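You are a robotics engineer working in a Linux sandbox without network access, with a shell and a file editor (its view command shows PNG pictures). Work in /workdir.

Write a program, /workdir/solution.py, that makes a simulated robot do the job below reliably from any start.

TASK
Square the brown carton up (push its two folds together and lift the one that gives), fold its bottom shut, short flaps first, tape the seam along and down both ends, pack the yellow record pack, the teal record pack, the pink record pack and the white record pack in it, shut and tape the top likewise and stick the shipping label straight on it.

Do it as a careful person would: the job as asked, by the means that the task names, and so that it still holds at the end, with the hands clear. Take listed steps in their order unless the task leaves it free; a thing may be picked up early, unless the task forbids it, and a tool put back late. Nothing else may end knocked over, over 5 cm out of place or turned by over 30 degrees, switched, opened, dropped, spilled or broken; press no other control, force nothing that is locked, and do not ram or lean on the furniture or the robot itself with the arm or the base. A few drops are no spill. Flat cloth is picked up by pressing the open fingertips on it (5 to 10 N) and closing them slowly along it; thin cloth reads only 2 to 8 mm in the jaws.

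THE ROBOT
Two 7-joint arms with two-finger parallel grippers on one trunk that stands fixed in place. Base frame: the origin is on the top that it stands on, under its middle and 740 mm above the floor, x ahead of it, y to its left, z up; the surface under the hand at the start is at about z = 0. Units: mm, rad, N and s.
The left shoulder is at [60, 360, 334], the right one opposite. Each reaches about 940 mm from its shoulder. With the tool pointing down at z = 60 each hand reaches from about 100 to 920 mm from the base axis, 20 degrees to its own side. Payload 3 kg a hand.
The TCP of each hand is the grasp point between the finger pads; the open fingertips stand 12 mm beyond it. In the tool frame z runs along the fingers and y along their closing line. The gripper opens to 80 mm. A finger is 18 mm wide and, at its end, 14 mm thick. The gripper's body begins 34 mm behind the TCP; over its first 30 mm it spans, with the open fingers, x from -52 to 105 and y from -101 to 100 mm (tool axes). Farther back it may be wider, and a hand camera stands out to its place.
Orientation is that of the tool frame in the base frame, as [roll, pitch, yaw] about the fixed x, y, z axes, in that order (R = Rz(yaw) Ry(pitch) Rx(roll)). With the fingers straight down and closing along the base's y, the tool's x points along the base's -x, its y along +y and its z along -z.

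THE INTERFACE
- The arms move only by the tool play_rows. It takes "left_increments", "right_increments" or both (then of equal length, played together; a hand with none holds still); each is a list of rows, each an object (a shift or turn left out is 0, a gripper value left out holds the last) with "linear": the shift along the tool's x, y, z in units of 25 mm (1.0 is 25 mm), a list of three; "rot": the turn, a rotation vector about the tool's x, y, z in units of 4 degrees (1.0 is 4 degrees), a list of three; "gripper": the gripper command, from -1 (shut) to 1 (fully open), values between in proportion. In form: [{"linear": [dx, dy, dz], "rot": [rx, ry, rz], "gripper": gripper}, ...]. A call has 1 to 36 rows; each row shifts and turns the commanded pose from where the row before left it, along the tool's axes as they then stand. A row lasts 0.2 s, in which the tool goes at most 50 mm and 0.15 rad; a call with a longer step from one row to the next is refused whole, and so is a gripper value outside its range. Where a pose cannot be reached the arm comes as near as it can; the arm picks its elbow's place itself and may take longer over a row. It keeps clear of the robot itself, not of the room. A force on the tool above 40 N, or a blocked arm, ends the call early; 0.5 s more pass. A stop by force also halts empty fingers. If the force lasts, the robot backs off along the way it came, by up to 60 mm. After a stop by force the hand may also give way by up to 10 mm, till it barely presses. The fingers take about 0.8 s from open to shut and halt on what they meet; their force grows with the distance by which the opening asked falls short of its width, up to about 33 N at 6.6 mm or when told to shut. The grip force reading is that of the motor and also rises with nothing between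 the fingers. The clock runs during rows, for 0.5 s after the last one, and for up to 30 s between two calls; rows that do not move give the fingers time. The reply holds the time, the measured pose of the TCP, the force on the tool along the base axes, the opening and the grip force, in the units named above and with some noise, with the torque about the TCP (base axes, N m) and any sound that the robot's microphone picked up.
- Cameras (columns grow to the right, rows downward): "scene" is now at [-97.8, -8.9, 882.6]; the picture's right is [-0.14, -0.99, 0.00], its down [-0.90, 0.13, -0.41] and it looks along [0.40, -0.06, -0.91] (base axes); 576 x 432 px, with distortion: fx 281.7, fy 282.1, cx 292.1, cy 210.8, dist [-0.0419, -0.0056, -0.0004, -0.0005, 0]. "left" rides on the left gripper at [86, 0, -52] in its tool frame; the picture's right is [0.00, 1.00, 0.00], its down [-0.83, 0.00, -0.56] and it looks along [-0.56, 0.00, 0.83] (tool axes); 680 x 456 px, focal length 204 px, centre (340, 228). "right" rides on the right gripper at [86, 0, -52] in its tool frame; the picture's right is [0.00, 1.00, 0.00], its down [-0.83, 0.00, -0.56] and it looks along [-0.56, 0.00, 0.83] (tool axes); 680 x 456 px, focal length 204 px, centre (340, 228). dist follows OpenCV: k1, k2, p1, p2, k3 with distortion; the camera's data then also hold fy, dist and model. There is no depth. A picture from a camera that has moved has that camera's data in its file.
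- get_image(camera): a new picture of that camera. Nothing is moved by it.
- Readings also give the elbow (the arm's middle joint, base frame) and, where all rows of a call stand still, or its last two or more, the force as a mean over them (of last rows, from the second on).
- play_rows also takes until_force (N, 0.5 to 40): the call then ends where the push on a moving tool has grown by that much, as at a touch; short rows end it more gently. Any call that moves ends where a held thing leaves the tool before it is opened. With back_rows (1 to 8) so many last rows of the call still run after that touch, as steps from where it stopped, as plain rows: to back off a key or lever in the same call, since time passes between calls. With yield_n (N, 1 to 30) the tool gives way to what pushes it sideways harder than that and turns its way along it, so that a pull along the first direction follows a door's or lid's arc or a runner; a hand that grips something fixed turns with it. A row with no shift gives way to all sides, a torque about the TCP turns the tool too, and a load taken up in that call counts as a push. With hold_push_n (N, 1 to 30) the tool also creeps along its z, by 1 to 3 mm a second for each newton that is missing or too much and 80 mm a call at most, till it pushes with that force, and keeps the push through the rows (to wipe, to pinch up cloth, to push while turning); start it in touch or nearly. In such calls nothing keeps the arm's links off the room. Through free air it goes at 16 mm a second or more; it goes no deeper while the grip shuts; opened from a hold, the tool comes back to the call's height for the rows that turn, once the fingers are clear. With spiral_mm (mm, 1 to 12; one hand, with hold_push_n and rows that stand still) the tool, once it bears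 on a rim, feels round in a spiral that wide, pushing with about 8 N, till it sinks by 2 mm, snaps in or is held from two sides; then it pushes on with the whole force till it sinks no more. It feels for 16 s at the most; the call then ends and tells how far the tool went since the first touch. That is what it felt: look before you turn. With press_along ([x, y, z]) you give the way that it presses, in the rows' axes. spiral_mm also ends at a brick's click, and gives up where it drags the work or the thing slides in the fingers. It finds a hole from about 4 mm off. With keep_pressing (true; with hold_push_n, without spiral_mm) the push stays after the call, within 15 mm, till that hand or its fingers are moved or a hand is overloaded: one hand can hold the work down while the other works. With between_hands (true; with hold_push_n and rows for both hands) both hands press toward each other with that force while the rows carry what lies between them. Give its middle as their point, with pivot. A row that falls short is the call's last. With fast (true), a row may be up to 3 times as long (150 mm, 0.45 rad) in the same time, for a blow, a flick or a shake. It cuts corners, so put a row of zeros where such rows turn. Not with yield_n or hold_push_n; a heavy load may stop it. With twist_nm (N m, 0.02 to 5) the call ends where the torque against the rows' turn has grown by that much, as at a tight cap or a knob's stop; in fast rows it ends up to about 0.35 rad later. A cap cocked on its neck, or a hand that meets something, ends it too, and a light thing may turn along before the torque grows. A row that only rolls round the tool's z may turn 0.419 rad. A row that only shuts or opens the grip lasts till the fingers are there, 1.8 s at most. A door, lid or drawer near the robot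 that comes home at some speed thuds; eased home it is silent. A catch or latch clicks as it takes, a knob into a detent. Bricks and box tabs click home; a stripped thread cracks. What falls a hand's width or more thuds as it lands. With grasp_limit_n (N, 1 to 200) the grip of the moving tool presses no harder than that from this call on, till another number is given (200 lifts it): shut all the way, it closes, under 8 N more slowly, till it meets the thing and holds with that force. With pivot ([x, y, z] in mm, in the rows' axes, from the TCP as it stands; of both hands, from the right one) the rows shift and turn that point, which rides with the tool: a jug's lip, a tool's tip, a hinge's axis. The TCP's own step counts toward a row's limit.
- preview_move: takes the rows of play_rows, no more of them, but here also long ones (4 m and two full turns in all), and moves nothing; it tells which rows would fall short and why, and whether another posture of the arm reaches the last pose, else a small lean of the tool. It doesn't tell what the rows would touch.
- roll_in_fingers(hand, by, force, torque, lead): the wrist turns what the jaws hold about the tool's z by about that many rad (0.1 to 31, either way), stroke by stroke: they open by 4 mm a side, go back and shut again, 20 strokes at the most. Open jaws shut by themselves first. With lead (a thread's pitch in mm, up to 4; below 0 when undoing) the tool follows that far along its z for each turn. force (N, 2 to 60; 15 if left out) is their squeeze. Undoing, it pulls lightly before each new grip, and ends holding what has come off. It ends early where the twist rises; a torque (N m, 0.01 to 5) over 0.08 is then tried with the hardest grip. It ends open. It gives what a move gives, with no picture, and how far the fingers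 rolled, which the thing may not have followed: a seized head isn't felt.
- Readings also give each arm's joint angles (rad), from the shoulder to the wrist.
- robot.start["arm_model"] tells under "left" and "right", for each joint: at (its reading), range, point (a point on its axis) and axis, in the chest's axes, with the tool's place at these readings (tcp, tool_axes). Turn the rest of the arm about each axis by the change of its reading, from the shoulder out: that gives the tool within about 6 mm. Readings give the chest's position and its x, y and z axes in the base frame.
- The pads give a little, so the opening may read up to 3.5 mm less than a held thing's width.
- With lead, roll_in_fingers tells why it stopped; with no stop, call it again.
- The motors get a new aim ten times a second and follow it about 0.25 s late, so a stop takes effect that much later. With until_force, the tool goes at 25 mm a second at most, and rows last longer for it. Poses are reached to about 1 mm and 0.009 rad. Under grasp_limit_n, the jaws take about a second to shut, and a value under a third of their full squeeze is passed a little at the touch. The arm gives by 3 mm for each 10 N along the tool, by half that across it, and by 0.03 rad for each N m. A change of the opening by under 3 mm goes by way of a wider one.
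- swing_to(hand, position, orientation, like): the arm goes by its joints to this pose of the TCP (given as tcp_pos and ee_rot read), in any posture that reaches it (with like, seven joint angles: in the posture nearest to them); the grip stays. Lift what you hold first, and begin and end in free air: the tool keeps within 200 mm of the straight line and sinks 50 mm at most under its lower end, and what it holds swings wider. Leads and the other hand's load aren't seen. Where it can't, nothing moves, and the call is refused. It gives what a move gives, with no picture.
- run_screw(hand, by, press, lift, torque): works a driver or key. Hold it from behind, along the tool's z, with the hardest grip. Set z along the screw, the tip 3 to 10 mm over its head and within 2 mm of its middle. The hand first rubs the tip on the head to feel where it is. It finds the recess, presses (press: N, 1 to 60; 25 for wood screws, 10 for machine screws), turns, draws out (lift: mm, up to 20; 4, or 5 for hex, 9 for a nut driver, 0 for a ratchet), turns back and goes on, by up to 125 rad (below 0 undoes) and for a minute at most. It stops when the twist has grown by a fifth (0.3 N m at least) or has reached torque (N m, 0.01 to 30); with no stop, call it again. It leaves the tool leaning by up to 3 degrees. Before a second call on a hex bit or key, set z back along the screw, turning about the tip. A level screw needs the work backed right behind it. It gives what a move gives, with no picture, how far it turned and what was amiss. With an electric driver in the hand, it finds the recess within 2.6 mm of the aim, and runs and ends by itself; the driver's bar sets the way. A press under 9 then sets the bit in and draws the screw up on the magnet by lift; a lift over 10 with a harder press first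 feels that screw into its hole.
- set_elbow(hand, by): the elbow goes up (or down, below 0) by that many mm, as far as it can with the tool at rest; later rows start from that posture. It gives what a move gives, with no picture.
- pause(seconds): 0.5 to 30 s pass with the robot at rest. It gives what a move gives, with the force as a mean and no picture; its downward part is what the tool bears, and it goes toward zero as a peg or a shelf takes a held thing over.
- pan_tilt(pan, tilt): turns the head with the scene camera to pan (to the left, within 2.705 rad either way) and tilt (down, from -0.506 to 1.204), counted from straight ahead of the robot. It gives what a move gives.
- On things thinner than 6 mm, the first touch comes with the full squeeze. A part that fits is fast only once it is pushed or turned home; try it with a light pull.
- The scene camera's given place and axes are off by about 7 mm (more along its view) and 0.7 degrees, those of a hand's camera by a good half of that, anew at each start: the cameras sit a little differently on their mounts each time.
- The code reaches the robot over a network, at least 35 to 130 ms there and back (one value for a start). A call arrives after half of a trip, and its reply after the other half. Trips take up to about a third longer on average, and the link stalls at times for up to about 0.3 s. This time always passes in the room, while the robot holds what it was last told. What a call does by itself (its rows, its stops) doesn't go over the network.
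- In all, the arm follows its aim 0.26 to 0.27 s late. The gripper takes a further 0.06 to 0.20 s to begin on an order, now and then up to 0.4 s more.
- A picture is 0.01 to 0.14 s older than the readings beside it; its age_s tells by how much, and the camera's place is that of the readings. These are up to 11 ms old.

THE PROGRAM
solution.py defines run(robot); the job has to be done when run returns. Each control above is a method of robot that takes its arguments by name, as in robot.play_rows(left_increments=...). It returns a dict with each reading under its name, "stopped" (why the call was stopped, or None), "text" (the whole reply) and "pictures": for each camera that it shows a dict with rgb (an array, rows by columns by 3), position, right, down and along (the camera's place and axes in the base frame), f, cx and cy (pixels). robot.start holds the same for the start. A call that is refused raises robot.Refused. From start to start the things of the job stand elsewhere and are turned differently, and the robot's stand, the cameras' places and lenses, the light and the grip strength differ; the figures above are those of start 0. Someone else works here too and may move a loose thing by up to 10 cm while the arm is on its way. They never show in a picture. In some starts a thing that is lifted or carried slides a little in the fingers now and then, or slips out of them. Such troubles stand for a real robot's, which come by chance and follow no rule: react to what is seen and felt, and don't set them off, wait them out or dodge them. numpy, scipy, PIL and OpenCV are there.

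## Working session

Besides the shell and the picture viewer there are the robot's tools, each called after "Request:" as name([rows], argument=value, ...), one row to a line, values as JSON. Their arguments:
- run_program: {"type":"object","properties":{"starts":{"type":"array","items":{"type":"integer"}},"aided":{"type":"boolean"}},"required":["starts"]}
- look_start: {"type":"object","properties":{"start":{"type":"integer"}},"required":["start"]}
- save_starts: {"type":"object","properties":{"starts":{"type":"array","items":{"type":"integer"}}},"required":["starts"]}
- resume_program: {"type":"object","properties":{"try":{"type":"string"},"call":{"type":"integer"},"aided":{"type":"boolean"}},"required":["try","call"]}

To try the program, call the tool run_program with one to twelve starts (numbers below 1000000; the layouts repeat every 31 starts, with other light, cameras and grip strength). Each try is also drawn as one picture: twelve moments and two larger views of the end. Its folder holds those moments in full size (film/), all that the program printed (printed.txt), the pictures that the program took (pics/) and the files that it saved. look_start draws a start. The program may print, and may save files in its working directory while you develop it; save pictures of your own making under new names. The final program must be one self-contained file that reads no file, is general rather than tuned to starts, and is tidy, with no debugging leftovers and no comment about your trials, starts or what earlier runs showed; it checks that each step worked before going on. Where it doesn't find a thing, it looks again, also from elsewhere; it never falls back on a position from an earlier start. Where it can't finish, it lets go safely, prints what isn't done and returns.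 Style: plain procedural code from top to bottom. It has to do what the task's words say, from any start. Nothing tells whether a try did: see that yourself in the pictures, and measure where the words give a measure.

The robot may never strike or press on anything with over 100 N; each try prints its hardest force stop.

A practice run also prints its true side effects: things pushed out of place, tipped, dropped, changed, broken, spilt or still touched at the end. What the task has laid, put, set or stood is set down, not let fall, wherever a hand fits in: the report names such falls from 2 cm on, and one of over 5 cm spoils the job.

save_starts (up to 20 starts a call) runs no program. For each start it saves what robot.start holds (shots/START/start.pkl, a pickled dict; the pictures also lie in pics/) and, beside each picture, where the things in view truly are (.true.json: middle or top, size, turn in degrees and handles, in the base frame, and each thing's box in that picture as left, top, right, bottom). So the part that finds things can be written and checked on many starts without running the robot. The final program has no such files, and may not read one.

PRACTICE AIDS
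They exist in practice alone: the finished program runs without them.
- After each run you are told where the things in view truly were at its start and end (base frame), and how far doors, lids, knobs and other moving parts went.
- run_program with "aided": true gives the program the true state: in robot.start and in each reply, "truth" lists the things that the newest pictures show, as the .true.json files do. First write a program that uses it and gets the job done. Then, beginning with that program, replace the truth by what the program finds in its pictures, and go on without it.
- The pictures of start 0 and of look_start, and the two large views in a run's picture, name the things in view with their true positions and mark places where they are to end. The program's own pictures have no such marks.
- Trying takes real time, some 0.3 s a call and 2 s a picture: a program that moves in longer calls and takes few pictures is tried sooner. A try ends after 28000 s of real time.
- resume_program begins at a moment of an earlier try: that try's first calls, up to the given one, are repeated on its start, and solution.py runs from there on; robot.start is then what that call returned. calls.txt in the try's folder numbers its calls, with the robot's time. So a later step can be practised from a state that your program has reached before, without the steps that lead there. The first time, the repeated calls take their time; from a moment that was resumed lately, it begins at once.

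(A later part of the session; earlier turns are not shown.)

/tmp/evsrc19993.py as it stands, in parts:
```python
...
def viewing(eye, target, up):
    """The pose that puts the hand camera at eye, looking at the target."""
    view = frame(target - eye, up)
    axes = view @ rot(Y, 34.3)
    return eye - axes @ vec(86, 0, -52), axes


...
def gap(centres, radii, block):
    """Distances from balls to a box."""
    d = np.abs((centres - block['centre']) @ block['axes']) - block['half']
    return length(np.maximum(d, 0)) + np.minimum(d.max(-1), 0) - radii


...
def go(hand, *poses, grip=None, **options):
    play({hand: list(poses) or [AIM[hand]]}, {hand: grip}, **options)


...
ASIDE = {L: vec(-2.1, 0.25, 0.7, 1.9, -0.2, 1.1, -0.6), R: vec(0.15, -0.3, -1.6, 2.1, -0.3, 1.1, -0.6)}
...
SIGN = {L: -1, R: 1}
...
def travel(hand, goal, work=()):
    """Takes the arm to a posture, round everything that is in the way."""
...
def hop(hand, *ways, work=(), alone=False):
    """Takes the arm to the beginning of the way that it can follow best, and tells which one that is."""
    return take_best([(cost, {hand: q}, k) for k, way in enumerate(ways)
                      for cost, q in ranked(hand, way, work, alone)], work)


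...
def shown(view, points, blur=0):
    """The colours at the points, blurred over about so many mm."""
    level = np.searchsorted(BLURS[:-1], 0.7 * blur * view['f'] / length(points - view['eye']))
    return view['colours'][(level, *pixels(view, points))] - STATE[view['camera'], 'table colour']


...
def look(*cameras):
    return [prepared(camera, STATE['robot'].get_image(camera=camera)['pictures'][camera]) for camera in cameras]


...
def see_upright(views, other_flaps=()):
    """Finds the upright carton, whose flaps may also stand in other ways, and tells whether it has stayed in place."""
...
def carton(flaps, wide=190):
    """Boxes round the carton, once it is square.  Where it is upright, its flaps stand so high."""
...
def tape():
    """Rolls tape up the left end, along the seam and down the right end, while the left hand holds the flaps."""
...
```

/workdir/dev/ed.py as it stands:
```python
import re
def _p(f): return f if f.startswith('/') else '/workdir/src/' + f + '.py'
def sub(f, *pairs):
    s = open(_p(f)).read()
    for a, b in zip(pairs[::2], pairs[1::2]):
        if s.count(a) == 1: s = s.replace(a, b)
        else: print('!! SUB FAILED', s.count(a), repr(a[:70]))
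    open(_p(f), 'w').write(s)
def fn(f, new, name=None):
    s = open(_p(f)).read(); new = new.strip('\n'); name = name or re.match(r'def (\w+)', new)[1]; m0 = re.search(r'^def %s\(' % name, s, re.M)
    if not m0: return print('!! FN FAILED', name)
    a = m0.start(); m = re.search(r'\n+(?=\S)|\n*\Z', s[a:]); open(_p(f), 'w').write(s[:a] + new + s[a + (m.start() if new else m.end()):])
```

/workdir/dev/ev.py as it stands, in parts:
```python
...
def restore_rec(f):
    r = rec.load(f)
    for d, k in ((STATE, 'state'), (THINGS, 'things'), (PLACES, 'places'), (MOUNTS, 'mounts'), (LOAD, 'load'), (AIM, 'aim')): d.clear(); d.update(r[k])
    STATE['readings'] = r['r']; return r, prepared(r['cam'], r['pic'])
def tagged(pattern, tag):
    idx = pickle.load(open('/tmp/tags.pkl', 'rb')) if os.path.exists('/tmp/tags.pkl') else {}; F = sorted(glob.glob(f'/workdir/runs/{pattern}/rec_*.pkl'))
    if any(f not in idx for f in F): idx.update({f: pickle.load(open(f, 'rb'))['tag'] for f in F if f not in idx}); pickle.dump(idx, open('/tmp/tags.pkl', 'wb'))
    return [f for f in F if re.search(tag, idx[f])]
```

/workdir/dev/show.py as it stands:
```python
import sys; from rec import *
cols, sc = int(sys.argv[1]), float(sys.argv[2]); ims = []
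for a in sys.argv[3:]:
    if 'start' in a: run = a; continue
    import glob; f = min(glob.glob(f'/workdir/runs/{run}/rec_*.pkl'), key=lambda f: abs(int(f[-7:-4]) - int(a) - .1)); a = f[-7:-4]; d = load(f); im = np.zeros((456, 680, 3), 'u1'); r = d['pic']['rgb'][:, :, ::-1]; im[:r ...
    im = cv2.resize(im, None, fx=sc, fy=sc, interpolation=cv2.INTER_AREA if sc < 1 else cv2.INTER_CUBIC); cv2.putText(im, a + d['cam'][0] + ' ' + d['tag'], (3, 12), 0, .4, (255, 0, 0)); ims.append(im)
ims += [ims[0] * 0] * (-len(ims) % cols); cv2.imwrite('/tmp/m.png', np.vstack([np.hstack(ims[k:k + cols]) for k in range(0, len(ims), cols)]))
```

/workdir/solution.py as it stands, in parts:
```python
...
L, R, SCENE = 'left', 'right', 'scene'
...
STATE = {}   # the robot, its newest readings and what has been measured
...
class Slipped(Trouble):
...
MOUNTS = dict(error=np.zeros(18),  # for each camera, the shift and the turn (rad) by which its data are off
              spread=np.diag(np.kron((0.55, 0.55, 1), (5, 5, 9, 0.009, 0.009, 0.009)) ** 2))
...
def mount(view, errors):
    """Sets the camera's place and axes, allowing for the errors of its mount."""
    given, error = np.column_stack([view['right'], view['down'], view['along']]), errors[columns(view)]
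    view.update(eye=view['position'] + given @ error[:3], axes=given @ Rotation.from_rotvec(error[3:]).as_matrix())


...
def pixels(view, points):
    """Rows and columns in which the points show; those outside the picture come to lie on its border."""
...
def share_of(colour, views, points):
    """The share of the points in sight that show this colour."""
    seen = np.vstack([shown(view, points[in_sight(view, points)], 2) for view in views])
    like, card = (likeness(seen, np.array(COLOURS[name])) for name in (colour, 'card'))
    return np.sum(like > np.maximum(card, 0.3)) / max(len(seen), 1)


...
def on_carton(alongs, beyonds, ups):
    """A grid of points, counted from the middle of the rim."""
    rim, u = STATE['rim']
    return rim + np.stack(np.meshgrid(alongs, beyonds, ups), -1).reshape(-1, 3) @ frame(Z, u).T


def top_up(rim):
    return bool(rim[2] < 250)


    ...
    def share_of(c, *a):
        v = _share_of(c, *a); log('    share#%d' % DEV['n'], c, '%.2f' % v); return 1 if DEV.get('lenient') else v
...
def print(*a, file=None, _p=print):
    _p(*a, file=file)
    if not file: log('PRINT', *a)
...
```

View /tmp/m.png

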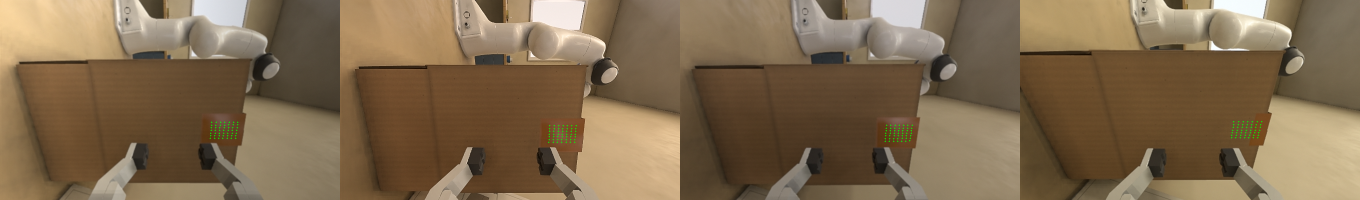

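Request:
run_program(starts=[137,143,144,161,210,211,217,218,224,226,230,235])

```text
start 137: the program ran to its end; ended at 1226 s after 612 calls; force stops 0; side effects: none; picture: runs/093_start137/film.png
truly, at the start (base frame, mm): yellow record pack middle [126.0, 170.0, 92.0], turned -70.0 degrees; brown carton inside top [116.0, -23.0, 94.0], turned -105.0 degrees; teal record pack middle [216.0, 235.0, 92.0], turned -102.0 degrees; pink record pack middle [313.0, 220.0, 92.0], turned -95.0 degrees; white record pack middle [404.0, 241.0, 92.0], turned -80.0 degrees; shipping label middle [415.0, -424.0, 75.0], turned -106.0 degrees; leaflet middle [548.0, -107.0, 133.0], turned -90.0 degrees
truly, at the end (base frame, mm): brown carton middle [408.0, 56.0, 105.0], turned -89.0 degrees; shipping label middle [362.0, 57.0, 210.0], turned 0.0 degrees; guide pillar middle [129.0, -1050.0, 53.0], turned 90.0 degrees; guide pillar middle [129.0, -1110.0, 53.0], turned 90.0 degrees; centre pin middle [129.0, -1170.0, 42.0], turned 90.0 degrees; setting board middle [104.0, -1150.0, 17.0], turned -90.0 degrees; nickel stamper middle [299.0, -1160.0, 51.0], turned 90.0 degrees; red tape gun middle [224.0, -592.0, 29.0], turned 0.0 degrees; stamper stand middle [299.0, -1160.0, 26.0], turned 90.0 degrees
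truly, parts that move: brown carton left top flap turns from 90 (shut) to 0 (open) degrees: 0 at the start, 0 to 91 on the way, 89.7 at the end; brown carton front top flap turns from 90 (shut) to 0 (open) degrees: 0 at the start, -129.7 to 90.3 on the way, 90 at the end; brown carton back top flap turns from 90 (shut) to 0 (open) degrees: 0 at the start, -127.7 to 90.2 on the way, 89.6 at the end; brown carton back wall turns from 90 (shut) to 0 (open) degrees: 178 at the start, 46.6 to 178 on the way, 90.2 at the end; brown carton left wall turns from 90 (shut) to 0 (open) degrees: 2 at the start, 2 to 133.4 on the way, 89.8 at the end; brown carton back bottom flap turns from 90 (shut) to 0 (open) degrees: 0 at the start, -0.8 to 90.3 on the way, 90 at the end; brown carton left bottom flap turns from 90 (shut) to 0 (open) degrees: 0 at the start, 0 to 93.5 on the way, 89.7 at the end; brown carton right top flap turns from 90 (shut) to 0 (open) degrees: -0 at the start, -0 to 91 on the way, 89.7 at the end

start 143: the program ran to its end; ended at 1265 s after 630 calls; force stops 0; side effects: none; picture: runs/093_start143/film.png
truly, at the start (base frame, mm): yellow record pack middle [141.0, 177.0, 92.0], turned -109.0 degrees; brown carton inside top [104.0, -69.0, 94.0], turned -93.0 degrees; teal record pack middle [241.0, 152.0, 92.0], turned -94.0 degrees; pink record pack middle [315.0, 176.0, 92.0], turned -87.0 degrees; white record pack middle [408.0, 140.0, 92.0], turned -79.0 degrees; shipping label middle [363.0, -510.0, 75.0], turned -93.0 degrees; leaflet middle [526.0, -206.0, 133.0], turned -93.0 degrees; brown carton back top flap middle [340.0, -261.0, 12.0], turned to 0.0 degrees (shut 90.0, open 0.0)
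truly, at the end (base frame, mm): brown carton middle [409.0, 64.0, 105.0], turned -87.0 degrees; shipping label middle [370.0, 62.0, 210.0], turned 1.0 degrees; guide pillar middle [129.0, -1100.0, 53.0], turned 90.0 degrees; guide pillar middle [129.0, -1160.0, 53.0], turned 90.0 degrees; centre pin middle [129.0, -1220.0, 42.0], turned 90.0 degrees; setting board middle [104.0, -1200.0, 17.0], turned -90.0 degrees; red tape gun middle [133.0, -546.0, 29.0], turned -15.0 degrees
truly, parts that move: brown carton back top flap turns from 90 (shut) to 0 (open) degrees: 0 at the start, -129.9 to 90.1 on the way, 89.6 at the end; brown carton left top flap turns from 90 (shut) to 0 (open) degrees: 0 at the start, 0 to 90.8 on the way, 89.7 at the end; brown carton front top flap turns from 90 (shut) to 0 (open) degrees: 0 at the start, -129 to 90.3 on the way, 89.9 at the end; brown carton back wall turns from 90 (shut) to 0 (open) degrees: 178 at the start, 47.1 to 178 on the way, 90.2 at the end; brown carton left wall turns from 90 (shut) to 0 (open) degrees: 2 at the start, 2 to 132.9 on the way, 89.8 at the end; brown carton back bottom flap turns from 90 (shut) to 0 (open) degrees: 0 at the start, -1.4 to 90 on the way, 89.9 at the end; brown carton left bottom flap turns from 90 (shut) to 0 (open) degrees: 0 at the start, 0 to 93.5 on the way, 89.7 at the end; brown carton front bottom flap turns from 90 (shut) to 0 (open) degrees: 0 at the start, -1.5 to 90 on the way, 89.9 at the end

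start 144: the program ran to its end; ended at 1249 s after 631 calls; force stops 1, the hardest at 40 N; side effects: none; picture: runs/093_start144/film.png
truly, at the start (base frame, mm): yellow record pack middle [84.0, 123.0, 92.0], turned -96.0 degrees; brown carton inside top [115.0, -111.0, 94.0], turned -91.0 degrees; teal record pack middle [211.0, 142.0, 92.0], turned -86.0 degrees; pink record pack middle [305.0, 129.0, 92.0], turned -101.0 degrees; white record pack middle [408.0, 188.0, 92.0], turned -109.0 degrees; shipping label middle [412.0, -483.0, 75.0], turned -109.0 degrees; leaflet middle [533.0, -168.0, 133.0], turned -88.0 degrees; brown carton back top flap middle [359.0, -294.0, 12.0], turned to 0.0 degrees (shut 90.0, open 0.0); brown carton front top flap middle [361.0, -114.0, 2.0], turned to 0.0 degrees (shut 90.0, open 0.0); brown carton left top flap middle [357.0, -98.0, 9.0], turned to 0.0 degrees (shut 90.0, open 0.0); label feeder middle [437.0, -492.0, 38.0], turned -109.0 degrees
truly, at the end (base frame, mm): brown carton middle [410.0, 61.0, 105.0], turned -88.0 degrees; shipping label middle [370.0, 61.0, 210.0], turned 3.0 degrees; guide pillar middle [129.0, -1100.0, 53.0], turned 90.0 degrees; guide pillar middle [129.0, -1160.0, 53.0], turned 90.0 degrees; centre pin middle [129.0, -1220.0, 42.0], turned 90.0 degrees; setting board middle [104.0, -1200.0, 17.0], turned -90.0 degrees
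truly, parts that move: brown carton back top flap turns from 90 (shut) to 0 (open) degrees: 0 at the start, -128.6 to 90.3 on the way, 89.7 at the end; brown carton front top flap turns from 90 (shut) to 0 (open) degrees: 0 at the start, -129.7 to 90.3 on the way, 90 at the end; brown carton left top flap turns from 90 (shut) to 0 (open) degrees: 0 at the start, 0 to 90.7 on the way, 89.7 at the end; brown carton back wall turns from 90 (shut) to 0 (open) degrees: 178 at the start, 46.6 to 178 on the way, 90.2 at the end; brown carton left wall turns from 90 (shut) to 0 (open) degrees: 2 at the start, 2 to 133.4 on the way, 89.8 at the end; brown carton left bottom flap turns from 90 (shut) to 0 (open) degrees: 0 at the start, 0 to 94.7 on the way, 89.7 at the end; brown carton front bottom flap turns from 90 (shut) to 0 (open) degrees: 0 at the start, -1.5 to 90.1 on the way, 89.9 at the end; brown carton back bottom flap turns from 90 (shut) to 0 (open) degrees: 0 at the start, -1.5 to 90 on the way, 89.9 at the end

start 161: the program ran to its end; ended at 1309 s after 634 calls; force stops 0; side effects: none; picture: runs/093_start161/film.png
truly, at the start (base frame, mm): brown carton middle [234.0, -125.0, 2.0], turned -85.0 degrees; yellow record pack middle [145.0, 133.0, 92.0], turned -105.0 degrees; brown carton inside top [137.0, -134.0, 94.0], turned -85.0 degrees; teal record pack middle [223.0, 159.0, 92.0], turned -92.0 degrees; pink record pack middle [312.0, 145.0, 92.0], turned -79.0 degrees; white record pack middle [398.0, 167.0, 92.0], turned -86.0 degrees; shipping label middle [395.0, -479.0, 75.0], turned -91.0 degrees; leaflet middle [538.0, -122.0, 133.0], turned -89.0 degrees; brown carton back top flap middle [398.0, -291.0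, 12.0], turned to -0.0 degrees (shut 90.0, open 0.0); label feeder middle [421.0, -480.0, 38.0], turned -91.0 degrees; brown carton front top flap middle [382.0, -112.0, 2.0], turned to 0.0 degrees (shut 90.0, open 0.0); brown carton left top flap middle [377.0, -98.0, 9.0], turned to 0.0 degrees (shut 90.0, open 0.0)
truly, at the end (base frame, mm): brown carton middle [410.0, 68.0, 105.0], turned -86.0 degrees; shipping label middle [368.0, 67.0, 210.0], turned 5.0 degrees; guide pillar middle [129.0, -1100.0, 53.0], turned 90.0 degrees; guide pillar middle [129.0, -1160.0, 53.0], turned 90.0 degrees; red tape gun middle [146.0, -584.0, 29.0], turned -19.0 degrees; centre pin middle [129.0, -1220.0, 42.0], turned 90.0 degrees; setting board middle [104.0, -1200.0, 17.0], turned -90.0 degrees
truly, parts that move: brown carton back top flap turns from 90 (shut) to 0 (open) degrees: -0 at the start, -128.6 to 90.2 on the way, 89.6 at the end; brown carton front top flap turns from 90 (shut) to 0 (open) degrees: 0 at the start, -128.3 to 90.3 on the way, 89.9 at the end; brown carton left top flap turns from 90 (shut) to 0 (open) degrees: 0 at the start, 0 to 90.9 on the way, 89.7 at the end; brown carton back wall turns from 90 (shut) to 0 (open) degrees: 178 at the start, 46.4 to 178 on the way, 90.2 at the end; brown carton left wall turns from 90 (shut) to 0 (open) degrees: 2 at the start, 2 to 133.6 on the way, 89.8 at the end; brown carton left bottom flap turns from 90 (shut) to 0 (open) degrees: 0 at the start, 0 to 93.8 on the way, 89.7 at the end; brown carton front bottom flap turns from 90 (shut) to 0 (open) degrees: 0 at the start, 0 to 90.3 on the way, 90 at the end; brown carton back bottom flap turns from 90 (shut) to 0 (open) degrees: 0 at the start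, 0 to 90.3 on the way, 90 at the end

start 210: the program ran to its end; ended at 1236 s after 616 calls; force stops 0; side effects: none; picture: runs/093_start210/film.png
truly, at the start (base frame, mm): yellow record pack middle [95.0, 145.0, 92.0], turned -50.0 degrees; brown carton inside top [117.0, -90.0, 94.0], turned -90.0 degrees; teal record pack middle [234.0, 130.0, 92.0], turned -86.0 degrees; pink record pack middle [317.0, 129.0, 92.0], turned -96.0 degrees; white record pack middle [404.0, 152.0, 92.0], turned -100.0 degrees; shipping label middle [330.0, -435.0, 75.0], turned -88.0 degrees; leaflet middle [540.0, -180.0, 133.0], turned -90.0 degrees; brown carton back top flap middle [363.0, -270.0, 12.0], turned to 0.0 degrees (shut 90.0, open 0.0); label feeder middle [356.0, -435.0, 38.0], turned -88.0 degrees; brown carton front top flap middle [363.0, -90.0, 2.0], turned to 0.0 degrees (shut 90.0, open 0.0); brown carton left top flap middle [359.0, -75.0, 9.0], turned to 0.0 degrees (shut 90.0, open 0.0); brown carton back wall middle [214.0, -270.0, 12.0], turned to 178.0 degrees (shut 90.0, open 0.0)
truly, at the end (base frame, mm): brown carton middle [408.0, 57.0, 105.0], turned -89.0 degrees; shipping label middle [368.0, 60.0, 210.0], turned 2.0 degrees; guide pillar middle [129.0, -1100.0, 53.0], turned 90.0 degrees; guide pillar middle [129.0, -1160.0, 53.0], turned 90.0 degrees; centre pin middle [129.0, -1220.0, 42.0], turned 90.0 degrees; setting board middle [104.0, -1200.0, 17.0], turned -90.0 degrees
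truly, parts that move: brown carton back top flap turns from 90 (shut) to 0 (open) degrees: 0 at the start, -128.1 to 90.3 on the way, 89.7 at the end; brown carton front top flap turns from 90 (shut) to 0 (open) degrees: 0 at the start, -128.1 to 90.3 on the way, 90 at the end; brown carton left top flap turns from 90 (shut) to 0 (open) degrees: 0 at the start, 0 to 90.6 on the way, 89.7 at the end; brown carton back wall turns from 90 (shut) to 0 (open) degrees: 178 at the start, 46.1 to 178 on the way, 90.2 at the end; brown carton left wall turns from 90 (shut) to 0 (open) degrees: 2 at the start, 2 to 133.9 on the way, 89.8 at the end; brown carton back bottom flap turns from 90 (shut) to 0 (open) degrees: 0 at the start, 0 to 90.3 on the way, 89.9 at the end; brown carton left bottom flap turns from 90 (shut) to 0 (open) degrees: 0 at the start, 0 to 95.4 on the way, 89.7 at the end; brown carton front bottom flap turns from 90 (shut) to 0 (open) degrees: 0 at the start, 0 to 90.2 on the way, 90 at the end

start 211: the program ran to its end; ended at 1233 s after 633 calls; force stops 0; side effects: none; picture: runs/093_start211/film.png
truly, at the start (base frame, mm): yellow record pack middle [139.0, 155.0, 92.0], turned -88.0 degrees; brown carton inside top [117.0, -90.0, 94.0], turned -90.0 degrees; teal record pack middle [219.0, 159.0, 92.0], turned -91.0 degrees; pink record pack middle [299.0, 155.0, 92.0], turned -90.0 degrees; white record pack middle [379.0, 159.0, 92.0], turned -92.0 degrees; shipping label middle [324.0, -470.0, 75.0], turned -90.0 degrees; leaflet middle [540.0, -180.0, 133.0], turned -90.0 degrees; brown carton back top flap middle [363.0, -270.0, 12.0], turned to 0.0 degrees (shut 90.0, open 0.0)
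truly, at the end (base frame, mm): brown carton middle [411.0, 64.0, 105.0], turned -88.0 degrees; shipping label middle [369.0, 63.0, 210.0], turned 1.0 degrees; guide pillar middle [129.0, -1100.0, 53.0], turned 90.0 degrees; guide pillar middle [129.0, -1160.0, 53.0], turned 90.0 degrees; red tape gun middle [157.0, -598.0, 29.0], turned -2.0 degrees; centre pin middle [129.0, -1220.0, 42.0], turned 90.0 degrees; setting board middle [104.0, -1200.0, 17.0], turned -90.0 degrees
truly, parts that move: brown carton back top flap turns from 90 (shut) to 0 (open) degrees: 0 at the start, -129.3 to 90.2 on the way, 89.6 at the end; brown carton front top flap turns from 90 (shut) to 0 (open) degrees: 0 at the start, -128.9 to 90.3 on the way, 89.9 at the end; brown carton left top flap turns from 90 (shut) to 0 (open) degrees: 0 at the start, 0 to 91.1 on the way, 89.7 at the end; brown carton back wall turns from 90 (shut) to 0 (open) degrees: 178 at the start, 46.9 to 178 on the way, 90.2 at the end; brown carton left wall turns from 90 (shut) to 0 (open) degrees: 2 at the start, 2 to 133.1 on the way, 89.8 at the end; brown carton left bottom flap turns from 90 (shut) to 0 (open) degrees: 0 at the start, 0 to 93.7 on the way, 89.7 at the end; brown carton back bottom flap turns from 90 (shut) to 0 (open) degrees: 0 at the start, -1.1 to 90 on the way, 89.9 at the end; brown carton front bottom flap turns from 90 (shut) to 0 (open) degrees: 0 at the start, -1.1 to 90 on the way, 90 at the end

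start 217: the program ran to its end; ended at 1289 s after 624 calls; force stops 1, the hardest at 47 N; side effects: none; picture: runs/093_start217/film.png
truly, at the start (base frame, mm): yellow record pack middle [127.0, 137.0, 92.0], turned -82.0 degrees; brown carton inside top [111.0, -103.0, 94.0], turned -96.0 degrees; teal record pack middle [216.0, 191.0, 92.0], turned -76.0 degrees; pink record pack middle [288.0, 166.0, 92.0], turned -89.0 degrees; white record pack middle [364.0, 191.0, 92.0], turned -76.0 degrees; shipping label middle [386.0, -483.0, 75.0], turned -113.0 degrees; leaflet middle [526.0, -152.0, 133.0], turned -89.0 degrees; brown carton back top flap middle [338.0, -306.0, 12.0], turned to 0.0 degrees (shut 90.0, open 0.0); brown carton left top flap middle [353.0, -111.0, 9.0], turned to 0.0 degrees (shut 90.0, open 0.0); brown carton front top flap middle [355.0, -127.0, 2.0], turned to 0.0 degrees (shut 90.0, open 0.0); label feeder middle [410.0, -493.0, 38.0], turned -113.0 degrees; brown carton back wall middle [190.0, -291.0, 12.0], turned to 178.0 degrees (shut 90.0, open 0.0); brown carton left wall middle [209.0, -97.0, 9.0], turned to 2.0 degrees (shut 90.0, open 0.0)
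truly, at the end (base frame, mm): brown carton middle [419.0, 67.0, 105.0], turned -90.0 degrees; shipping label middle [375.0, 68.0, 210.0], turned 0.0 degrees; guide pillar middle [129.0, -1100.0, 53.0], turned 90.0 degrees; guide pillar middle [129.0, -1160.0, 53.0], turned 90.0 degrees; centre pin middle [129.0, -1220.0, 42.0], turned 90.0 degrees; setting board middle [104.0, -1200.0, 17.0], turned -90.0 degrees; red tape gun middle [152.0, -583.0, 29.0], turned 10.0 degrees
truly, parts that move: brown carton back top flap turns from 90 (shut) to 0 (open) degrees: 0 at the start, -129.1 to 90 on the way, 89.6 at the end; brown carton left top flap turns from 90 (shut) to 0 (open) degrees: 0 at the start, 0 to 90.7 on the way, 89.7 at the end; brown carton front top flap turns from 90 (shut) to 0 (open) degrees: 0 at the start, -129.5 to 90 on the way, 89.9 at the end; brown carton back wall turns from 90 (shut) to 0 (open) degrees: 178 at the start, 46.3 to 178 on the way, 90.2 at the end; brown carton left wall turns from 90 (shut) to 0 (open) degrees: 2 at the start, 2 to 133.7 on the way, 89.8 at the end; brown carton left bottom flap turns from 90 (shut) to 0 (open) degrees: 0 at the start, 0 to 93.9 on the way, 89.7 at the end; brown carton front bottom flap turns from 90 (shut) to 0 (open) degrees: 0 at the start, -1.1 to 90 on the way, 89.9 at the end; brown carton back bottom flap turns from 90 (shut) to 0 (open) degrees: 0 at the start, -1 to 90 on the way, 89.9 at the end

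start 218: the program ran to its end; ended at 1249 s after 627 calls; force stops 0; side effects: none; picture: runs/093_start218/film.png
truly, at the start (base frame, mm): yellow record pack middle [120.0, 104.0, 92.0], turned -96.0 degrees; brown carton inside top [91.0, -180.0, 94.0], turned -76.0 degrees; teal record pack middle [202.0, 82.0, 92.0], turned -103.0 degrees; pink record pack middle [310.0, 154.0, 92.0], turned -82.0 degrees; white record pack middle [430.0, 108.0, 92.0], turned -99.0 degrees; shipping label middle [374.0, -548.0, 75.0], turned -119.0 degrees; leaflet middle [538.0, -239.0, 133.0], turned -87.0 degrees; label feeder middle [397.0, -561.0, 38.0], turned -119.0 degrees; brown carton back top flap middle [373.0, -297.0, 12.0], turned to 0.0 degrees (shut 90.0, open 0.0); brown carton left top flap middle [323.0, -108.0, 9.0], turned to 0.0 degrees (shut 90.0, open 0.0); brown carton front top flap middle [330.0, -122.0, 2.0], turned to 0.0 degrees (shut 90.0, open 0.0); brown carton back wall middle [228.0, -332.0, 12.0], turned to 178.0 degrees (shut 90.0, open 0.0)
truly, at the end (base frame, mm): brown carton middle [412.0, 64.0, 105.0], turned -88.0 degrees; shipping label middle [366.0, 63.0, 210.0], turned 2.0 degrees; guide pillar middle [129.0, -1150.0, 53.0], turned 90.0 degrees; red tape gun middle [140.0, -624.0, 29.0], turned -3.0 degrees; guide pillar middle [129.0, -1210.0, 53.0], turned 90.0 degrees
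truly, parts that move: brown carton back top flap turns from 90 (shut) to 0 (open) degrees: 0 at the start, -128 to 90.3 on the way, 89.7 at the end; brown carton left top flap turns from 90 (shut) to 0 (open) degrees: 0 at the start, 0 to 90.9 on the way, 89.7 at the end; brown carton front top flap turns from 90 (shut) to 0 (open) degrees: 0 at the start, -129.1 to 90.3 on the way, 90 at the end; brown carton back wall turns from 90 (shut) to 0 (open) degrees: 178 at the start, 46.1 to 178 on the way, 90.3 at the end; brown carton left wall turns from 90 (shut) to 0 (open) degrees: 2 at the start, 2 to 133.9 on the way, 89.7 at the end; brown carton left bottom flap turns from 90 (shut) to 0 (open) degrees: 0 at the start, 0 to 92.5 on the way, 89.7 at the end; brown carton front bottom flap turns from 90 (shut) to 0 (open) degrees: 0 at the start, 0 to 90 on the way, 89.9 at the end; brown carton back bottom flap turns from 90 (shut) to 0 (open) degrees: 0 at the start, 0 to 90 on the way, 89.9 at the end

start 224: the program ran to its end; ended at 1312 s after 642 calls; force stops 0; side effects: none; picture: runs/093_start224/film.png
truly, at the start (base frame, mm): yellow record pack middle [89.0, 155.0, 92.0], turned -88.0 degrees; brown carton inside top [67.0, -90.0, 94.0], turned -90.0 degrees; teal record pack middle [169.0, 159.0, 92.0], turned -91.0 degrees; pink record pack middle [249.0, 155.0, 92.0], turned -90.0 degrees; white record pack middle [329.0, 159.0, 92.0], turned -92.0 degrees; shipping label middle [274.0, -470.0, 75.0], turned -90.0 degrees; leaflet middle [490.0, -180.0, 133.0], turned -90.0 degrees; brown carton back top flap middle [313.0, -270.0, 12.0], turned to 0.0 degrees (shut 90.0, open 0.0); brown carton left top flap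 middle [309.0, -75.0, 9.0], turned to 0.0 degrees (shut 90.0, open 0.0); brown carton front top flap middle [313.0, -90.0, 2.0], turned to 0.0 degrees (shut 90.0, open 0.0)
truly, at the end (base frame, mm): brown carton middle [373.0, 59.0, 105.0], turned -89.0 degrees; shipping label middle [330.0, 58.0, 210.0], turned 2.0 degrees; guide pillar middle [79.0, -1100.0, 53.0], turned 90.0 degrees; guide pillar middle [79.0, -1160.0, 53.0], turned 90.0 degrees; red tape gun middle [105.0, -597.0, 29.0], turned -2.0 degrees; centre pin middle [79.0, -1220.0, 42.0], turned 90.0 degrees; setting board middle [54.0, -1200.0, 17.0], turned -90.0 degrees; nickel stamper middle [249.0, -1210.0, 51.0], turned 90.0 degrees
truly, parts that move: brown carton back top flap turns from 90 (shut) to 0 (open) degrees: 0 at the start, -128.3 to 90.2 on the way, 89.6 at the end; brown carton left top flap turns from 90 (shut) to 0 (open) degrees: 0 at the start, 0 to 90.3 on the way, 89.7 at the end; brown carton front top flap turns from 90 (shut) to 0 (open) degrees: 0 at the start, -128.5 to 90.3 on the way, 90 at the end; brown carton back wall turns from 90 (shut) to 0 (open) degrees: 178 at the start, 46.9 to 178 on the way, 90.2 at the end; brown carton left wall turns from 90 (shut) to 0 (open) degrees: 2 at the start, 2 to 133.1 on the way, 89.8 at the end; brown carton right wall turns from 90 (shut) to 0 (open) degrees: 2 at the start, 2 to 133.1 on the way, 89.8 at the end; brown carton back bottom flap turns from 90 (shut) to 0 (open) degrees: 0 at the start, -0.9 to 90.2 on the way, 89.9 at the end; brown carton right top flap turns from 90 (shut) to 0 (open) degrees: -0 at the start, -0 to 91.2 on the way, 89.7 at the end

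start 226: the program ran to its end; ended at 1262 s after 626 calls; force stops 1, the hardest at 48 N; side effects: none; picture: runs/093_start226/film.png
truly, at the start (base frame, mm): yellow record pack middle [113.0, 161.0, 92.0], turned -91.0 degrees; brown carton inside top [136.0, -76.0, 94.0], turned -90.0 degrees; teal record pack middle [204.0, 188.0, 92.0], turned -109.0 degrees; pink record pack middle [300.0, 185.0, 92.0], turned -96.0 degrees; white record pack middle [426.0, 147.0, 92.0], turned -63.0 degrees; shipping label middle [391.0, -501.0, 75.0], turned -75.0 degrees; leaflet middle [540.0, -175.0, 133.0], turned -88.0 degrees; brown carton back top flap middle [383.0, -255.0, 12.0], turned to 0.0 degrees (shut 90.0, open 0.0); brown carton left top flap middle [378.0, -60.0, 9.0], turned to 0.0 degrees (shut 90.0, open 0.0); brown carton front top flap middle [382.0, -75.0, 2.0], turned to 0.0 degrees (shut 90.0, open 0.0); brown carton back wall middle [234.0, -256.0, 12.0], turned to 178.0 degrees (shut 90.0, open 0.0); label feeder middle [416.0, -494.0, 38.0], turned -75.0 degrees
truly, at the end (base frame, mm): brown carton middle [400.0, 49.0, 105.0], turned -95.0 degrees; shipping label middle [356.0, 52.0, 210.0], turned -3.0 degrees; guide pillar middle [129.0, -1100.0, 53.0], turned 90.0 degrees; guide pillar middle [129.0, -1160.0, 53.0], turned 90.0 degrees; centre pin middle [129.0, -1220.0, 42.0], turned 90.0 degrees; setting board middle [104.0, -1200.0, 17.0], turned -90.0 degrees; red tape gun middle [141.0, -565.0, 29.0], turned -2.0 degrees
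truly, parts that move: brown carton back top flap turns from 90 (shut) to 0 (open) degrees: 0 at the start, -129.5 to 90.1 on the way, 89.6 at the end; brown carton left top flap turns from 90 (shut) to 0 (open) degrees: 0 at the start, 0 to 90.7 on the way, 89.7 at the end; brown carton front top flap turns from 90 (shut) to 0 (open) degrees: 0 at the start, -128.8 to 90.3 on the way, 90 at the end; brown carton back wall turns from 90 (shut) to 0 (open) degrees: 178 at the start, 46.2 to 178 on the way, 90.2 at the end; brown carton left wall turns from 90 (shut) to 0 (open) degrees: 2 at the start, 2 to 133.8 on the way, 89.8 at the end; brown carton back bottom flap turns from 90 (shut) to 0 (open) degrees: 0 at the start, 0 to 90 on the way, 89.9 at the end; brown carton left bottom flap turns from 90 (shut) to 0 (open) degrees: 0 at the start, 0 to 93.5 on the way, 89.7 at the end; brown carton front bottom flap turns from 90 (shut) to 0 (open) degrees: 0 at the start, 0 to 90 on the way, 90 at the end

start 230: the program ran to its end; ended at 1285 s after 626 calls; force stops 0; side effects: none; picture: runs/093_start230/film.png
truly, at the start (base frame, mm): yellow record pack middle [126.0, 170.0, 92.0], turned -70.0 degrees; brown carton inside top [116.0, -23.0, 94.0], turned -105.0 degrees; teal record pack middle [216.0, 235.0, 92.0], turned -102.0 degrees; pink record pack middle [312.0, 220.0, 92.0], turned -95.0 degrees; white record pack middle [404.0, 241.0, 92.0], turned -80.0 degrees; shipping label middle [415.0, -424.0, 75.0], turned -106.0 degrees; leaflet middle [548.0, -107.0, 133.0], turned -90.0 degrees; brown carton left top flap middle [354.0, -71.0, 9.0], turned to 0.0 degrees (shut 90.0, open 0.0); brown carton front top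 flap middle [354.0, -86.0, 2.0], turned to 0.0 degrees (shut 90.0, open 0.0); label feeder middle [440.0, -431.0, 38.0], turned -106.0 degrees; brown carton back top flap middle [307.0, -260.0, 12.0], turned to 0.0 degrees (shut 90.0, open 0.0)
truly, at the end (base frame, mm): brown carton middle [410.0, 62.0, 105.0], turned -87.0 degrees; shipping label middle [369.0, 60.0, 210.0], turned 3.0 degrees; guide pillar middle [129.0, -1050.0, 53.0], turned 90.0 degrees; guide pillar middle [129.0, -1110.0, 53.0], turned 90.0 degrees; centre pin middle [129.0, -1170.0, 42.0], turned 90.0 degrees; setting board middle [104.0, -1150.0, 17.0], turned -90.0 degrees; nickel stamper middle [299.0, -1160.0, 51.0], turned 90.0 degrees; red tape gun middle [225.0, -593.0, 29.0], turned 0.0 degrees; stamper stand middle [299.0, -1160.0, 26.0], turned 90.0 degrees
truly, parts that move: brown carton left top flap turns from 90 (shut) to 0 (open) degrees: 0 at the start, 0 to 91 on the way, 89.7 at the end; brown carton front top flap turns from 90 (shut) to 0 (open) degrees: 0 at the start, -129.1 to 90.3 on the way, 89.9 at the end; brown carton back top flap turns from 90 (shut) to 0 (open) degrees: 0 at the start, -127.9 to 90 on the way, 89.5 at the end; brown carton left wall turns from 90 (shut) to 0 (open) degrees: 2 at the start, 2 to 134.2 on the way, 89.8 at the end; brown carton back wall turns from 90 (shut) to 0 (open) degrees: 178 at the start, 45.8 to 178 on the way, 90.2 at the end; brown carton back bottom flap turns from 90 (shut) to 0 (open) degrees: 0 at the start, 0 to 90 on the way, 89.9 at the end; brown carton left bottom flap turns from 90 (shut) to 0 (open) degrees: 0 at the start, 0 to 92.9 on the way, 89.7 at the end; brown carton right top flap turns from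 90 (shut) to 0 (open) degrees: -0 at the start, -0 to 90.8 on the way, 89.7 at the end

start 235: the program ran to its end; ended at 1263 s after 639 calls; force stops 1, the hardest at 40 N; side effects: none; picture: runs/093_start235/film.png
truly, at the start (base frame, mm): yellow record pack middle [97.0, 125.0, 92.0], turned -77.0 degrees; brown carton inside top [133.0, -103.0, 94.0], turned -110.0 degrees; teal record pack middle [217.0, 153.0, 92.0], turned -112.0 degrees; pink record pack middle [307.0, 151.0, 92.0], turned -93.0 degrees; white record pack middle [423.0, 157.0, 92.0], turned -84.0 degrees; shipping label middle [362.0, -468.0, 75.0], turned -93.0 degrees; leaflet middle [539.0, -162.0, 133.0], turned -90.0 degrees; label feeder middle [388.0, -470.0, 38.0], turned -93.0 degrees; brown carton back top flap middle [305.0, -355.0, 12.0], turned to 0.0 degrees (shut 90.0, open 0.0); brown carton left top flap middle [367.0, -170.0, 9.0], turned to 0.0 degrees (shut 90.0, open 0.0); brown carton front top flap middle [365.0, -186.0, 2.0], turned to 0.0 degrees (shut 90.0, open 0.0)
truly, at the end (base frame, mm): brown carton middle [410.0, 67.0, 105.0], turned -86.0 degrees; shipping label middle [367.0, 67.0, 210.0], turned 2.0 degrees; guide pillar middle [129.0, -1100.0, 53.0], turned 90.0 degrees; guide pillar middle [129.0, -1160.0, 53.0], turned 90.0 degrees; centre pin middle [129.0, -1220.0, 42.0], turned 90.0 degrees; setting board middle [104.0, -1200.0, 17.0], turned -90.0 degrees
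truly, parts that move: brown carton back top flap turns from 90 (shut) to 0 (open) degrees: 0 at the start, -129.1 to 90.3 on the way, 89.7 at the end; brown carton left top flap turns from 90 (shut) to 0 (open) degrees: 0 at the start, 0 to 91.3 on the way, 89.7 at the end; brown carton front top flap turns from 90 (shut) to 0 (open) degrees: 0 at the start, -128.3 to 90.3 on the way, 90 at the end; brown carton back wall turns from 90 (shut) to 0 (open) degrees: 178 at the start, 46.6 to 178 on the way, 90.2 at the end; brown carton left wall turns from 90 (shut) to 0 (open) degrees: 2 at the start, 2 to 133.4 on the way, 89.8 at the end; brown carton left bottom flap turns from 90 (shut) to 0 (open) degrees: 0 at the start, 0 to 94.4 on the way, 89.7 at the end; brown carton front bottom flap turns from 90 (shut) to 0 (open) degrees: 0 at the start, -1.5 to 90 on the way, 89.9 at the end; brown carton right top flap turns from 90 (shut) to 0 (open) degrees: -0 at the start, -0 to 91.1 on the way, 89.7 at the end
```

```bash
cd /workdir; cat /tmp/all.txt | cut -c1-200 | grep -v "steep74 |$"; cat dev/last.sh; grep -E "PRINT|STOP|Trace|Error" runs/093*/log.txt | sed 's/runs.093_start//; s/log.txt://' | cut -c1-220; cd dev; python ends.py '093*'
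```

```text
24 t274 cpu164 steep74 | turn_over:r-feeder=5
0 t398 cpu80 steep68 | shut.over:r-leaflet=4 shut.hold:r-leaflet=4
2 t383 cpu21 steep62 |
5 t398 cpu33 steep68 |
7 t406 cpu33 shut/hop_both:c1.03 steep68 lay_label/hop_both:c0.83 | shut.over:r-leaflet=2 shut.hold:r-leaflet=2 shut.out:r-leaflet=4 shut.brace:r-leaflet=5 shut.rise:r-leaflet=4
8 t393 cpu26 steep68 |
9 t401 cpu27 steep74 lay_label/hop_both:c0.82 |
10 t396 cpu26 steep68 lay_label/hop_both:c0.83 |
11 t393 cpu18 steep68 | shut.over:r-leaflet=4 shut.hold:r-leaflet=4 shut.out:r-leaflet=5 shut.brace:r-leaflet=6 shut.rise:r-leaflet=5
12 t388 cpu17 steep68 | shut.over:r-leaflet=3 shut.hold:r-leaflet=3 shut.out:r-leaflet=4 shut.brace:r-leaflet=5 shut.rise:r-leaflet=4 lay_label:r-leaflet=6
14 t395 cpu53 steep74 lay_label/hop_both:c0.83 |
15 t398 cpu22 steep74 lay_label/hop_both:c0.83 | take_label:r-gun=2
17 t398 cpu26 steep68 |
19 t402 cpu62 steep62 |
21 t396 cpu26 steep62 | shut.over:r-leaflet=5 shut.hold:r-leaflet=6 shut.out:r-leaflet=6 shut.rise:r-leaflet=6
22 t398 cpu23 steep68 |
23 t393 cpu27 steep74 lay_label/hop_both:c0.82 | take_label:r-gun=0
#!/bin/bash
ls -d /workdir/runs/* | sort -V | tail -${1:-1}
144/#22 56 attempt/put_gun_handy/lay_gun/fetch_gun/take_gun/grasp r(139,-524,34) F(1,0,3) w22  STOP stopped in row 1 (right hand): the force on the tool passed its limit at 40 N (the readings are from after the 
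217/#436 920 attempt/shut.fold_near l(250,68,280) F(-5,1,2) w80  STOP stopped in row 13 (left hand): the force on the tool passed its limit at 47 N (the readings are from after the 
226/#446 924 attempt/shut.again r(371,-48,282) F(0,-1,1) w0  STOP stopped in row 17 (right hand): the force on the tool passed its limit at 48 N (the readings are from after th 
235/#395 783 attempt/stow.pink/take_pack/grasp r(458,-756,178) F(-1,0,1) w32  STOP stopped in row 1 (right hand): the force on the tool passed its limit at 40 N (the readings are from after the 
```

```bash
cd /workdir/dev; cp ../solution.py old/solution_093.py; cp -r ../src old/src_093
cat > ends.py <<'E'
"""ends.py PATTERN: per run: bottom left end | seam | right end ;  top left | seam | right ; final top view. prints lengths"""
from ev import *
def warp(v,P):
    r,c=pixels(v,P.reshape(-1,3)); im=cv2.remap(v['rgb'][:,:,::-1],c.reshape(P.shape[:2]).astype('f4'),r.reshape(P.shape[:2]).astype('f4'),cv2.INTER_LINEAR)
    return cv2.convertScaleAbs(im,alpha=170/max(np.median(im[...,2]),1))
def rect(v,side):
    rim,u=STATE['rim']; far=np.cross(Z,u)
    a,b=np.meshgrid(np.arange(-120,120,2.) if side==0 else np.arange(10,-80,-2.)[::side],np.arange(70,-70,-2.)); a,b=a[...,None],b[...,None]
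    return warp(v,rim+b*far+(a*u+2*Z if side==0 else 108*side*u+a*Z))
def whole(v,z=2):
    rim,u=STATE['rim']; a,b=np.meshgrid(np.arange(-120,120,3.),np.arange(105,-105,-3.)); return warp(v,rim+b[...,None]*np.cross(Z,u)+a[...,None]*u+z*Z)
rows=[]
for d in sorted(sum((glob.glob('/workdir/runs/'+p) for p in sys.argv[1:]),[])):
    run=d.split('/')[-1]; parts={}; lens={}
    for f in tagged(run,'taped$'):
        r,v=restore_rec(f); mount(v,MOUNTS['error']); top=top_up(STATE['rim'][0]); side={L:-1,R:1,SCENE:0}[r['cam']]
        parts[top,side]=rect(v,side)
        if side: lens['bt'[top]+'.rl'[side]]=next((h for h in range(8,100) if share_of('orange',[v],on_carton(108*side,range(-12,13,4),-h))<.4),99)
    if not parts: continue
    extra=[]
    for tag,z in (('check_pack$',-18),('label_seen$',2)):
        F=tagged(run,tag)
        if F: r,v=restore_rec(F[-1]); mount(v,MOUNTS['error'])
        extra.append(whole(v,z) if F else np.zeros((70,80,3),'u1'))
    print(run[-3:],*lens.values(),end=' | ')
    lab=np.zeros((70,36,3),'u1'); cv2.putText(lab,run.split('start')[1],(0,40),0,.45,(255,255,255))
    rows.append(np.pad(np.hstack([lab]+[parts.get((t,s),np.zeros((70,45 if s else 120,3),'u1')) for t in (False,True) for s in (-1,0,1)]+extra),((1,1),(0,4),(0,0))))
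n=(len(rows)+1)//2 if len(rows)>4 else len(rows); rows+=[rows[0]*0]*(-len(rows)%n)
cv2.imwrite('/tmp/m.png',np.hstack([np.vstack(rows[k:k+n]) for k in range(0,len(rows),n)]))
E
python ends.py '093*'
```

```text
137 64 62 61 60 | 143 62 64 62 62 | 144 63 64 60 64 | 161 62 63 62 63 | 210 65 63 63 64 | 211 63 62 61 61 | 217 99 63 63 63 | 218 64 62 62 63 | 224 64 63 63 64 | 226 61 64 62 64 | 230 64 61 62 62 | 235 86 64 64 64 | 
```

View /tmp/m.png

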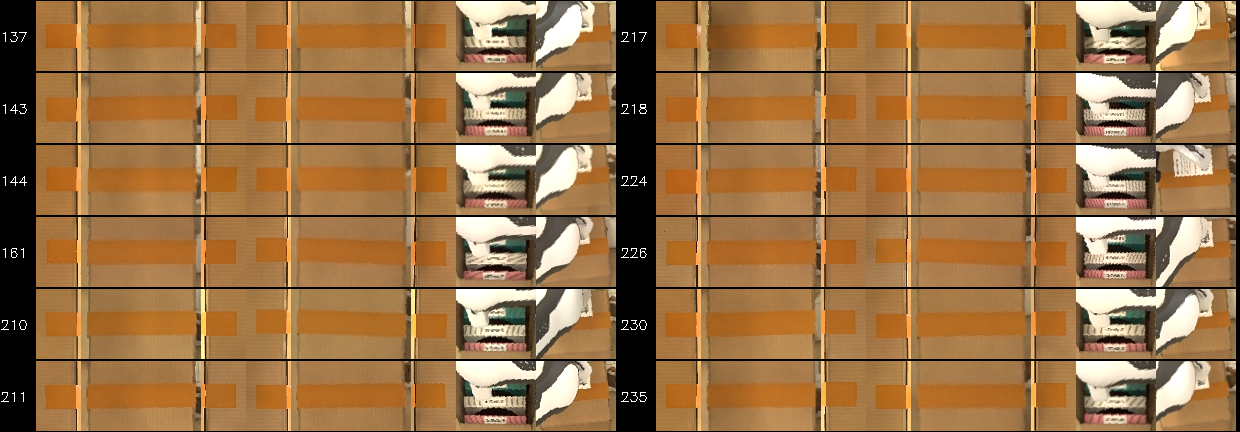

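```bash
cd /workdir/dev; cat > _t.py <<'E'
from ev import *
T={};
def d(v,a,h,c=0):
    mid,side=(np.median(shown(v,on_carton(a,b,h),2),0) for b in (np.array([-12,-8,8,12])+c,np.array([-44,-38,38,44])+c)); return mid-side
for f in tagged('093*','taped$'):
    r,v=restore_rec(f); mount(v,MOUNTS['error']); side={L:-1,R:1,SCENE:0}[r['cam']]
    if side:
        T.setdefault('end',[]).extend(d(v,108*side,h) for h in range(-44,-7,6)); T.setdefault('bare end',[]).extend(d(v,108*side,h) for h in (-72,-78))
    T.setdefault('seam'+r['cam'],[]).extend(d(v,a,2) for a in range(-96,97,8) if a*side>=0)
for f in tagged('0[78][578]_start*','seal/taped$|attempt/taped$')[1::2]:
    r,v=restore_rec(f); mount(v,MOUNTS['error'])
    for a in range(-96,97,8): T.setdefault('old %d'%(share_of('orange',[v],on_carton(a,range(-12,13,4),2))>.2),[]).append(d(v,a,2))
for k,a in T.items(): a=np.array(a); print(k,len(a),*[np.percentile(x,(0,1,50,99,100)).round(2).tolist() for x in (a[:,1].astype(float),a[:,2].astype(float))])
E
OMP_NUM_THREADS=1 python _t.py; python show.py 4 .5 093_start217 $(python -c "
from ev import *
print(*[int(f[-7:-4]) for k,f in enumerate(tagged('093_start217','taped$')) if k%3<2])")
```

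```text
end 336 [0.18, 0.18, 0.2, 0.21, 0.21] [0.41, 0.42, 0.49, 0.57, 0.59]
bare end 96 [-0.0, -0.0, 0.0, 0.01, 0.01] [-0.01, -0.01, 0.0, 0.03, 0.03]
seamleft 312 [0.01, 0.01, 0.14, 0.19, 0.2] [-0.07, -0.07, 0.17, 0.38, 0.39]
seamright 312 [0.11, 0.12, 0.16, 0.19, 0.19] [0.07, 0.11, 0.26, 0.37, 0.39]
seamscene 600 [0.16, 0.18, 0.19, 0.21, 0.21] [0.33, 0.38, 0.46, 0.5, 0.51]
old 1 1756 [0.05, 0.19, 0.2, 0.21, 0.22] [0.08, 0.44, 0.48, 0.51, 0.54]
old 0 19 [-0.01, -0.01, -0.0, 0.04, 0.04] [-0.02, -0.02, -0.01, 0.07, 0.07]
```

View /tmp/m.png

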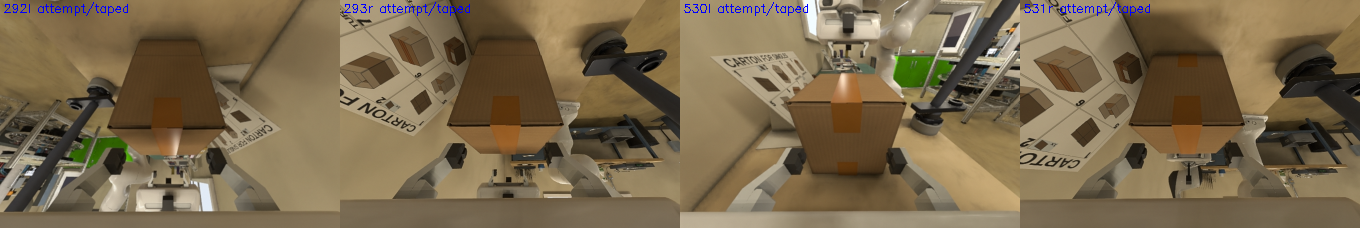

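```bash
cd /workdir/dev; cat > _e.py <<'E'
from ed import *
fn('d_job', '''
def shows_tape(view, along, up):
    """Tells whether the carton is redder at this place on the seam's line than beside it, as it is under tape."""
    middle, sides = (np.median(shown(view, on_carton(along, beyonds, up), 2)[:, 1])
                     for beyonds in ((-12, -8, 8, 12), (-44, -38, 38, 44)))
    return middle - sides > 0.08


def taped():
    """Looks at the seam and at both ends, and tells whether the tape runs over them without a gap."""
    rim, u = STATE['rim']
    for hand, side in SIGN.items():
        hop(hand, *([viewing(rim + 250 * side * u + 70 * Z, rim + 108 * side * u - 20 * Z, up)] for up in (Z, -Z)),
            work=carton(2))
        go(hand, grip=80)
    left, right, scene = views = look(L, R, SCENE)
    see_upright(views)
    travel(L, ASIDE[L], carton(2))
    return (all(shows_tape(scene, along, 2) or shows_tape(left if along < 0 else right, along, 2)
                for along in range(-96, 97, 8))
            and all(shows_tape(left, -108, up) and shows_tape(right, 108, up) for up in range(-44, -7, 6)))
''', 'taped')
E
python _e.py
cd ..; grep -E "left the tool" runs/0[6-9]*/log.txt | grep -vE "runs/0(71|74|76|77|79|8[0-6])" | sed 's/runs.//; s/_start/:/; s/log.txt://; s/STOP.*//; s/attempt.//' | cut -c1-130; echo; grep -E "PRINT" runs/0{67,70,75,78,87}*/log.txt | grep -v slipped | sed 's/runs.//; s/_start/:/; s/log.txt:PRINT//' | cut -c1-120 | grep -E "^0(75|78|87)" | uniq -c
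```

```text
064:25/#188 358 tape  
070:117/#517 1066 put_gun_back/lay_gun/hop  
070:57/#183 382 tape r(332,211,425) F(0,1,0) w0  
070:61/#401 831 tape  
070:61/#402 831 retreat r(290,-765,384) F(1,0,0) w0  
075:133/#251 473 tape  
075:133/#319 612 tape  
078:157/#406 854 tape  
078:157/#477 996 tape  
078:157/#554 1149 tape  
087:187/#25 59 put_gun_handy/lay_gun/fetch_gun r(103,-649,62) F(0,0,-1) w0  
087:206/#270 527 put_gun_handy/lay_gun r(129,-686,136) F(0,0,0) w0  
087:208/#263 527 put_gun_handy/lay_gun/hop  
087:208/#293 599 put_gun_handy/lay_gun/fetch_gun/change_grip/hop_both  

      1 075:133/ Trouble in finding the things: stopped (left hand): the arm was blocked; the commanded pose is now the measured
      1 075:138/ Trouble in packing the white pack: the white pack does not meet the bottom of the carton
      1 075:146/ Trouble in shutting and taping the bottom: the carton is not where the hand should press on it
      3 078:157/ Trouble in shutting and taping the top: stopped in row 1 (right hand): the force on the tool passed its limit a
      1 078:157/ Not done: shutting and taping the top; laying the tape gun aside; taking the label; laying it on the carton; wi
      1 087:198/ Trouble in squaring the carton up: stopped in row 6 (left hand): the force on the tool passed its limit at 40 N
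```

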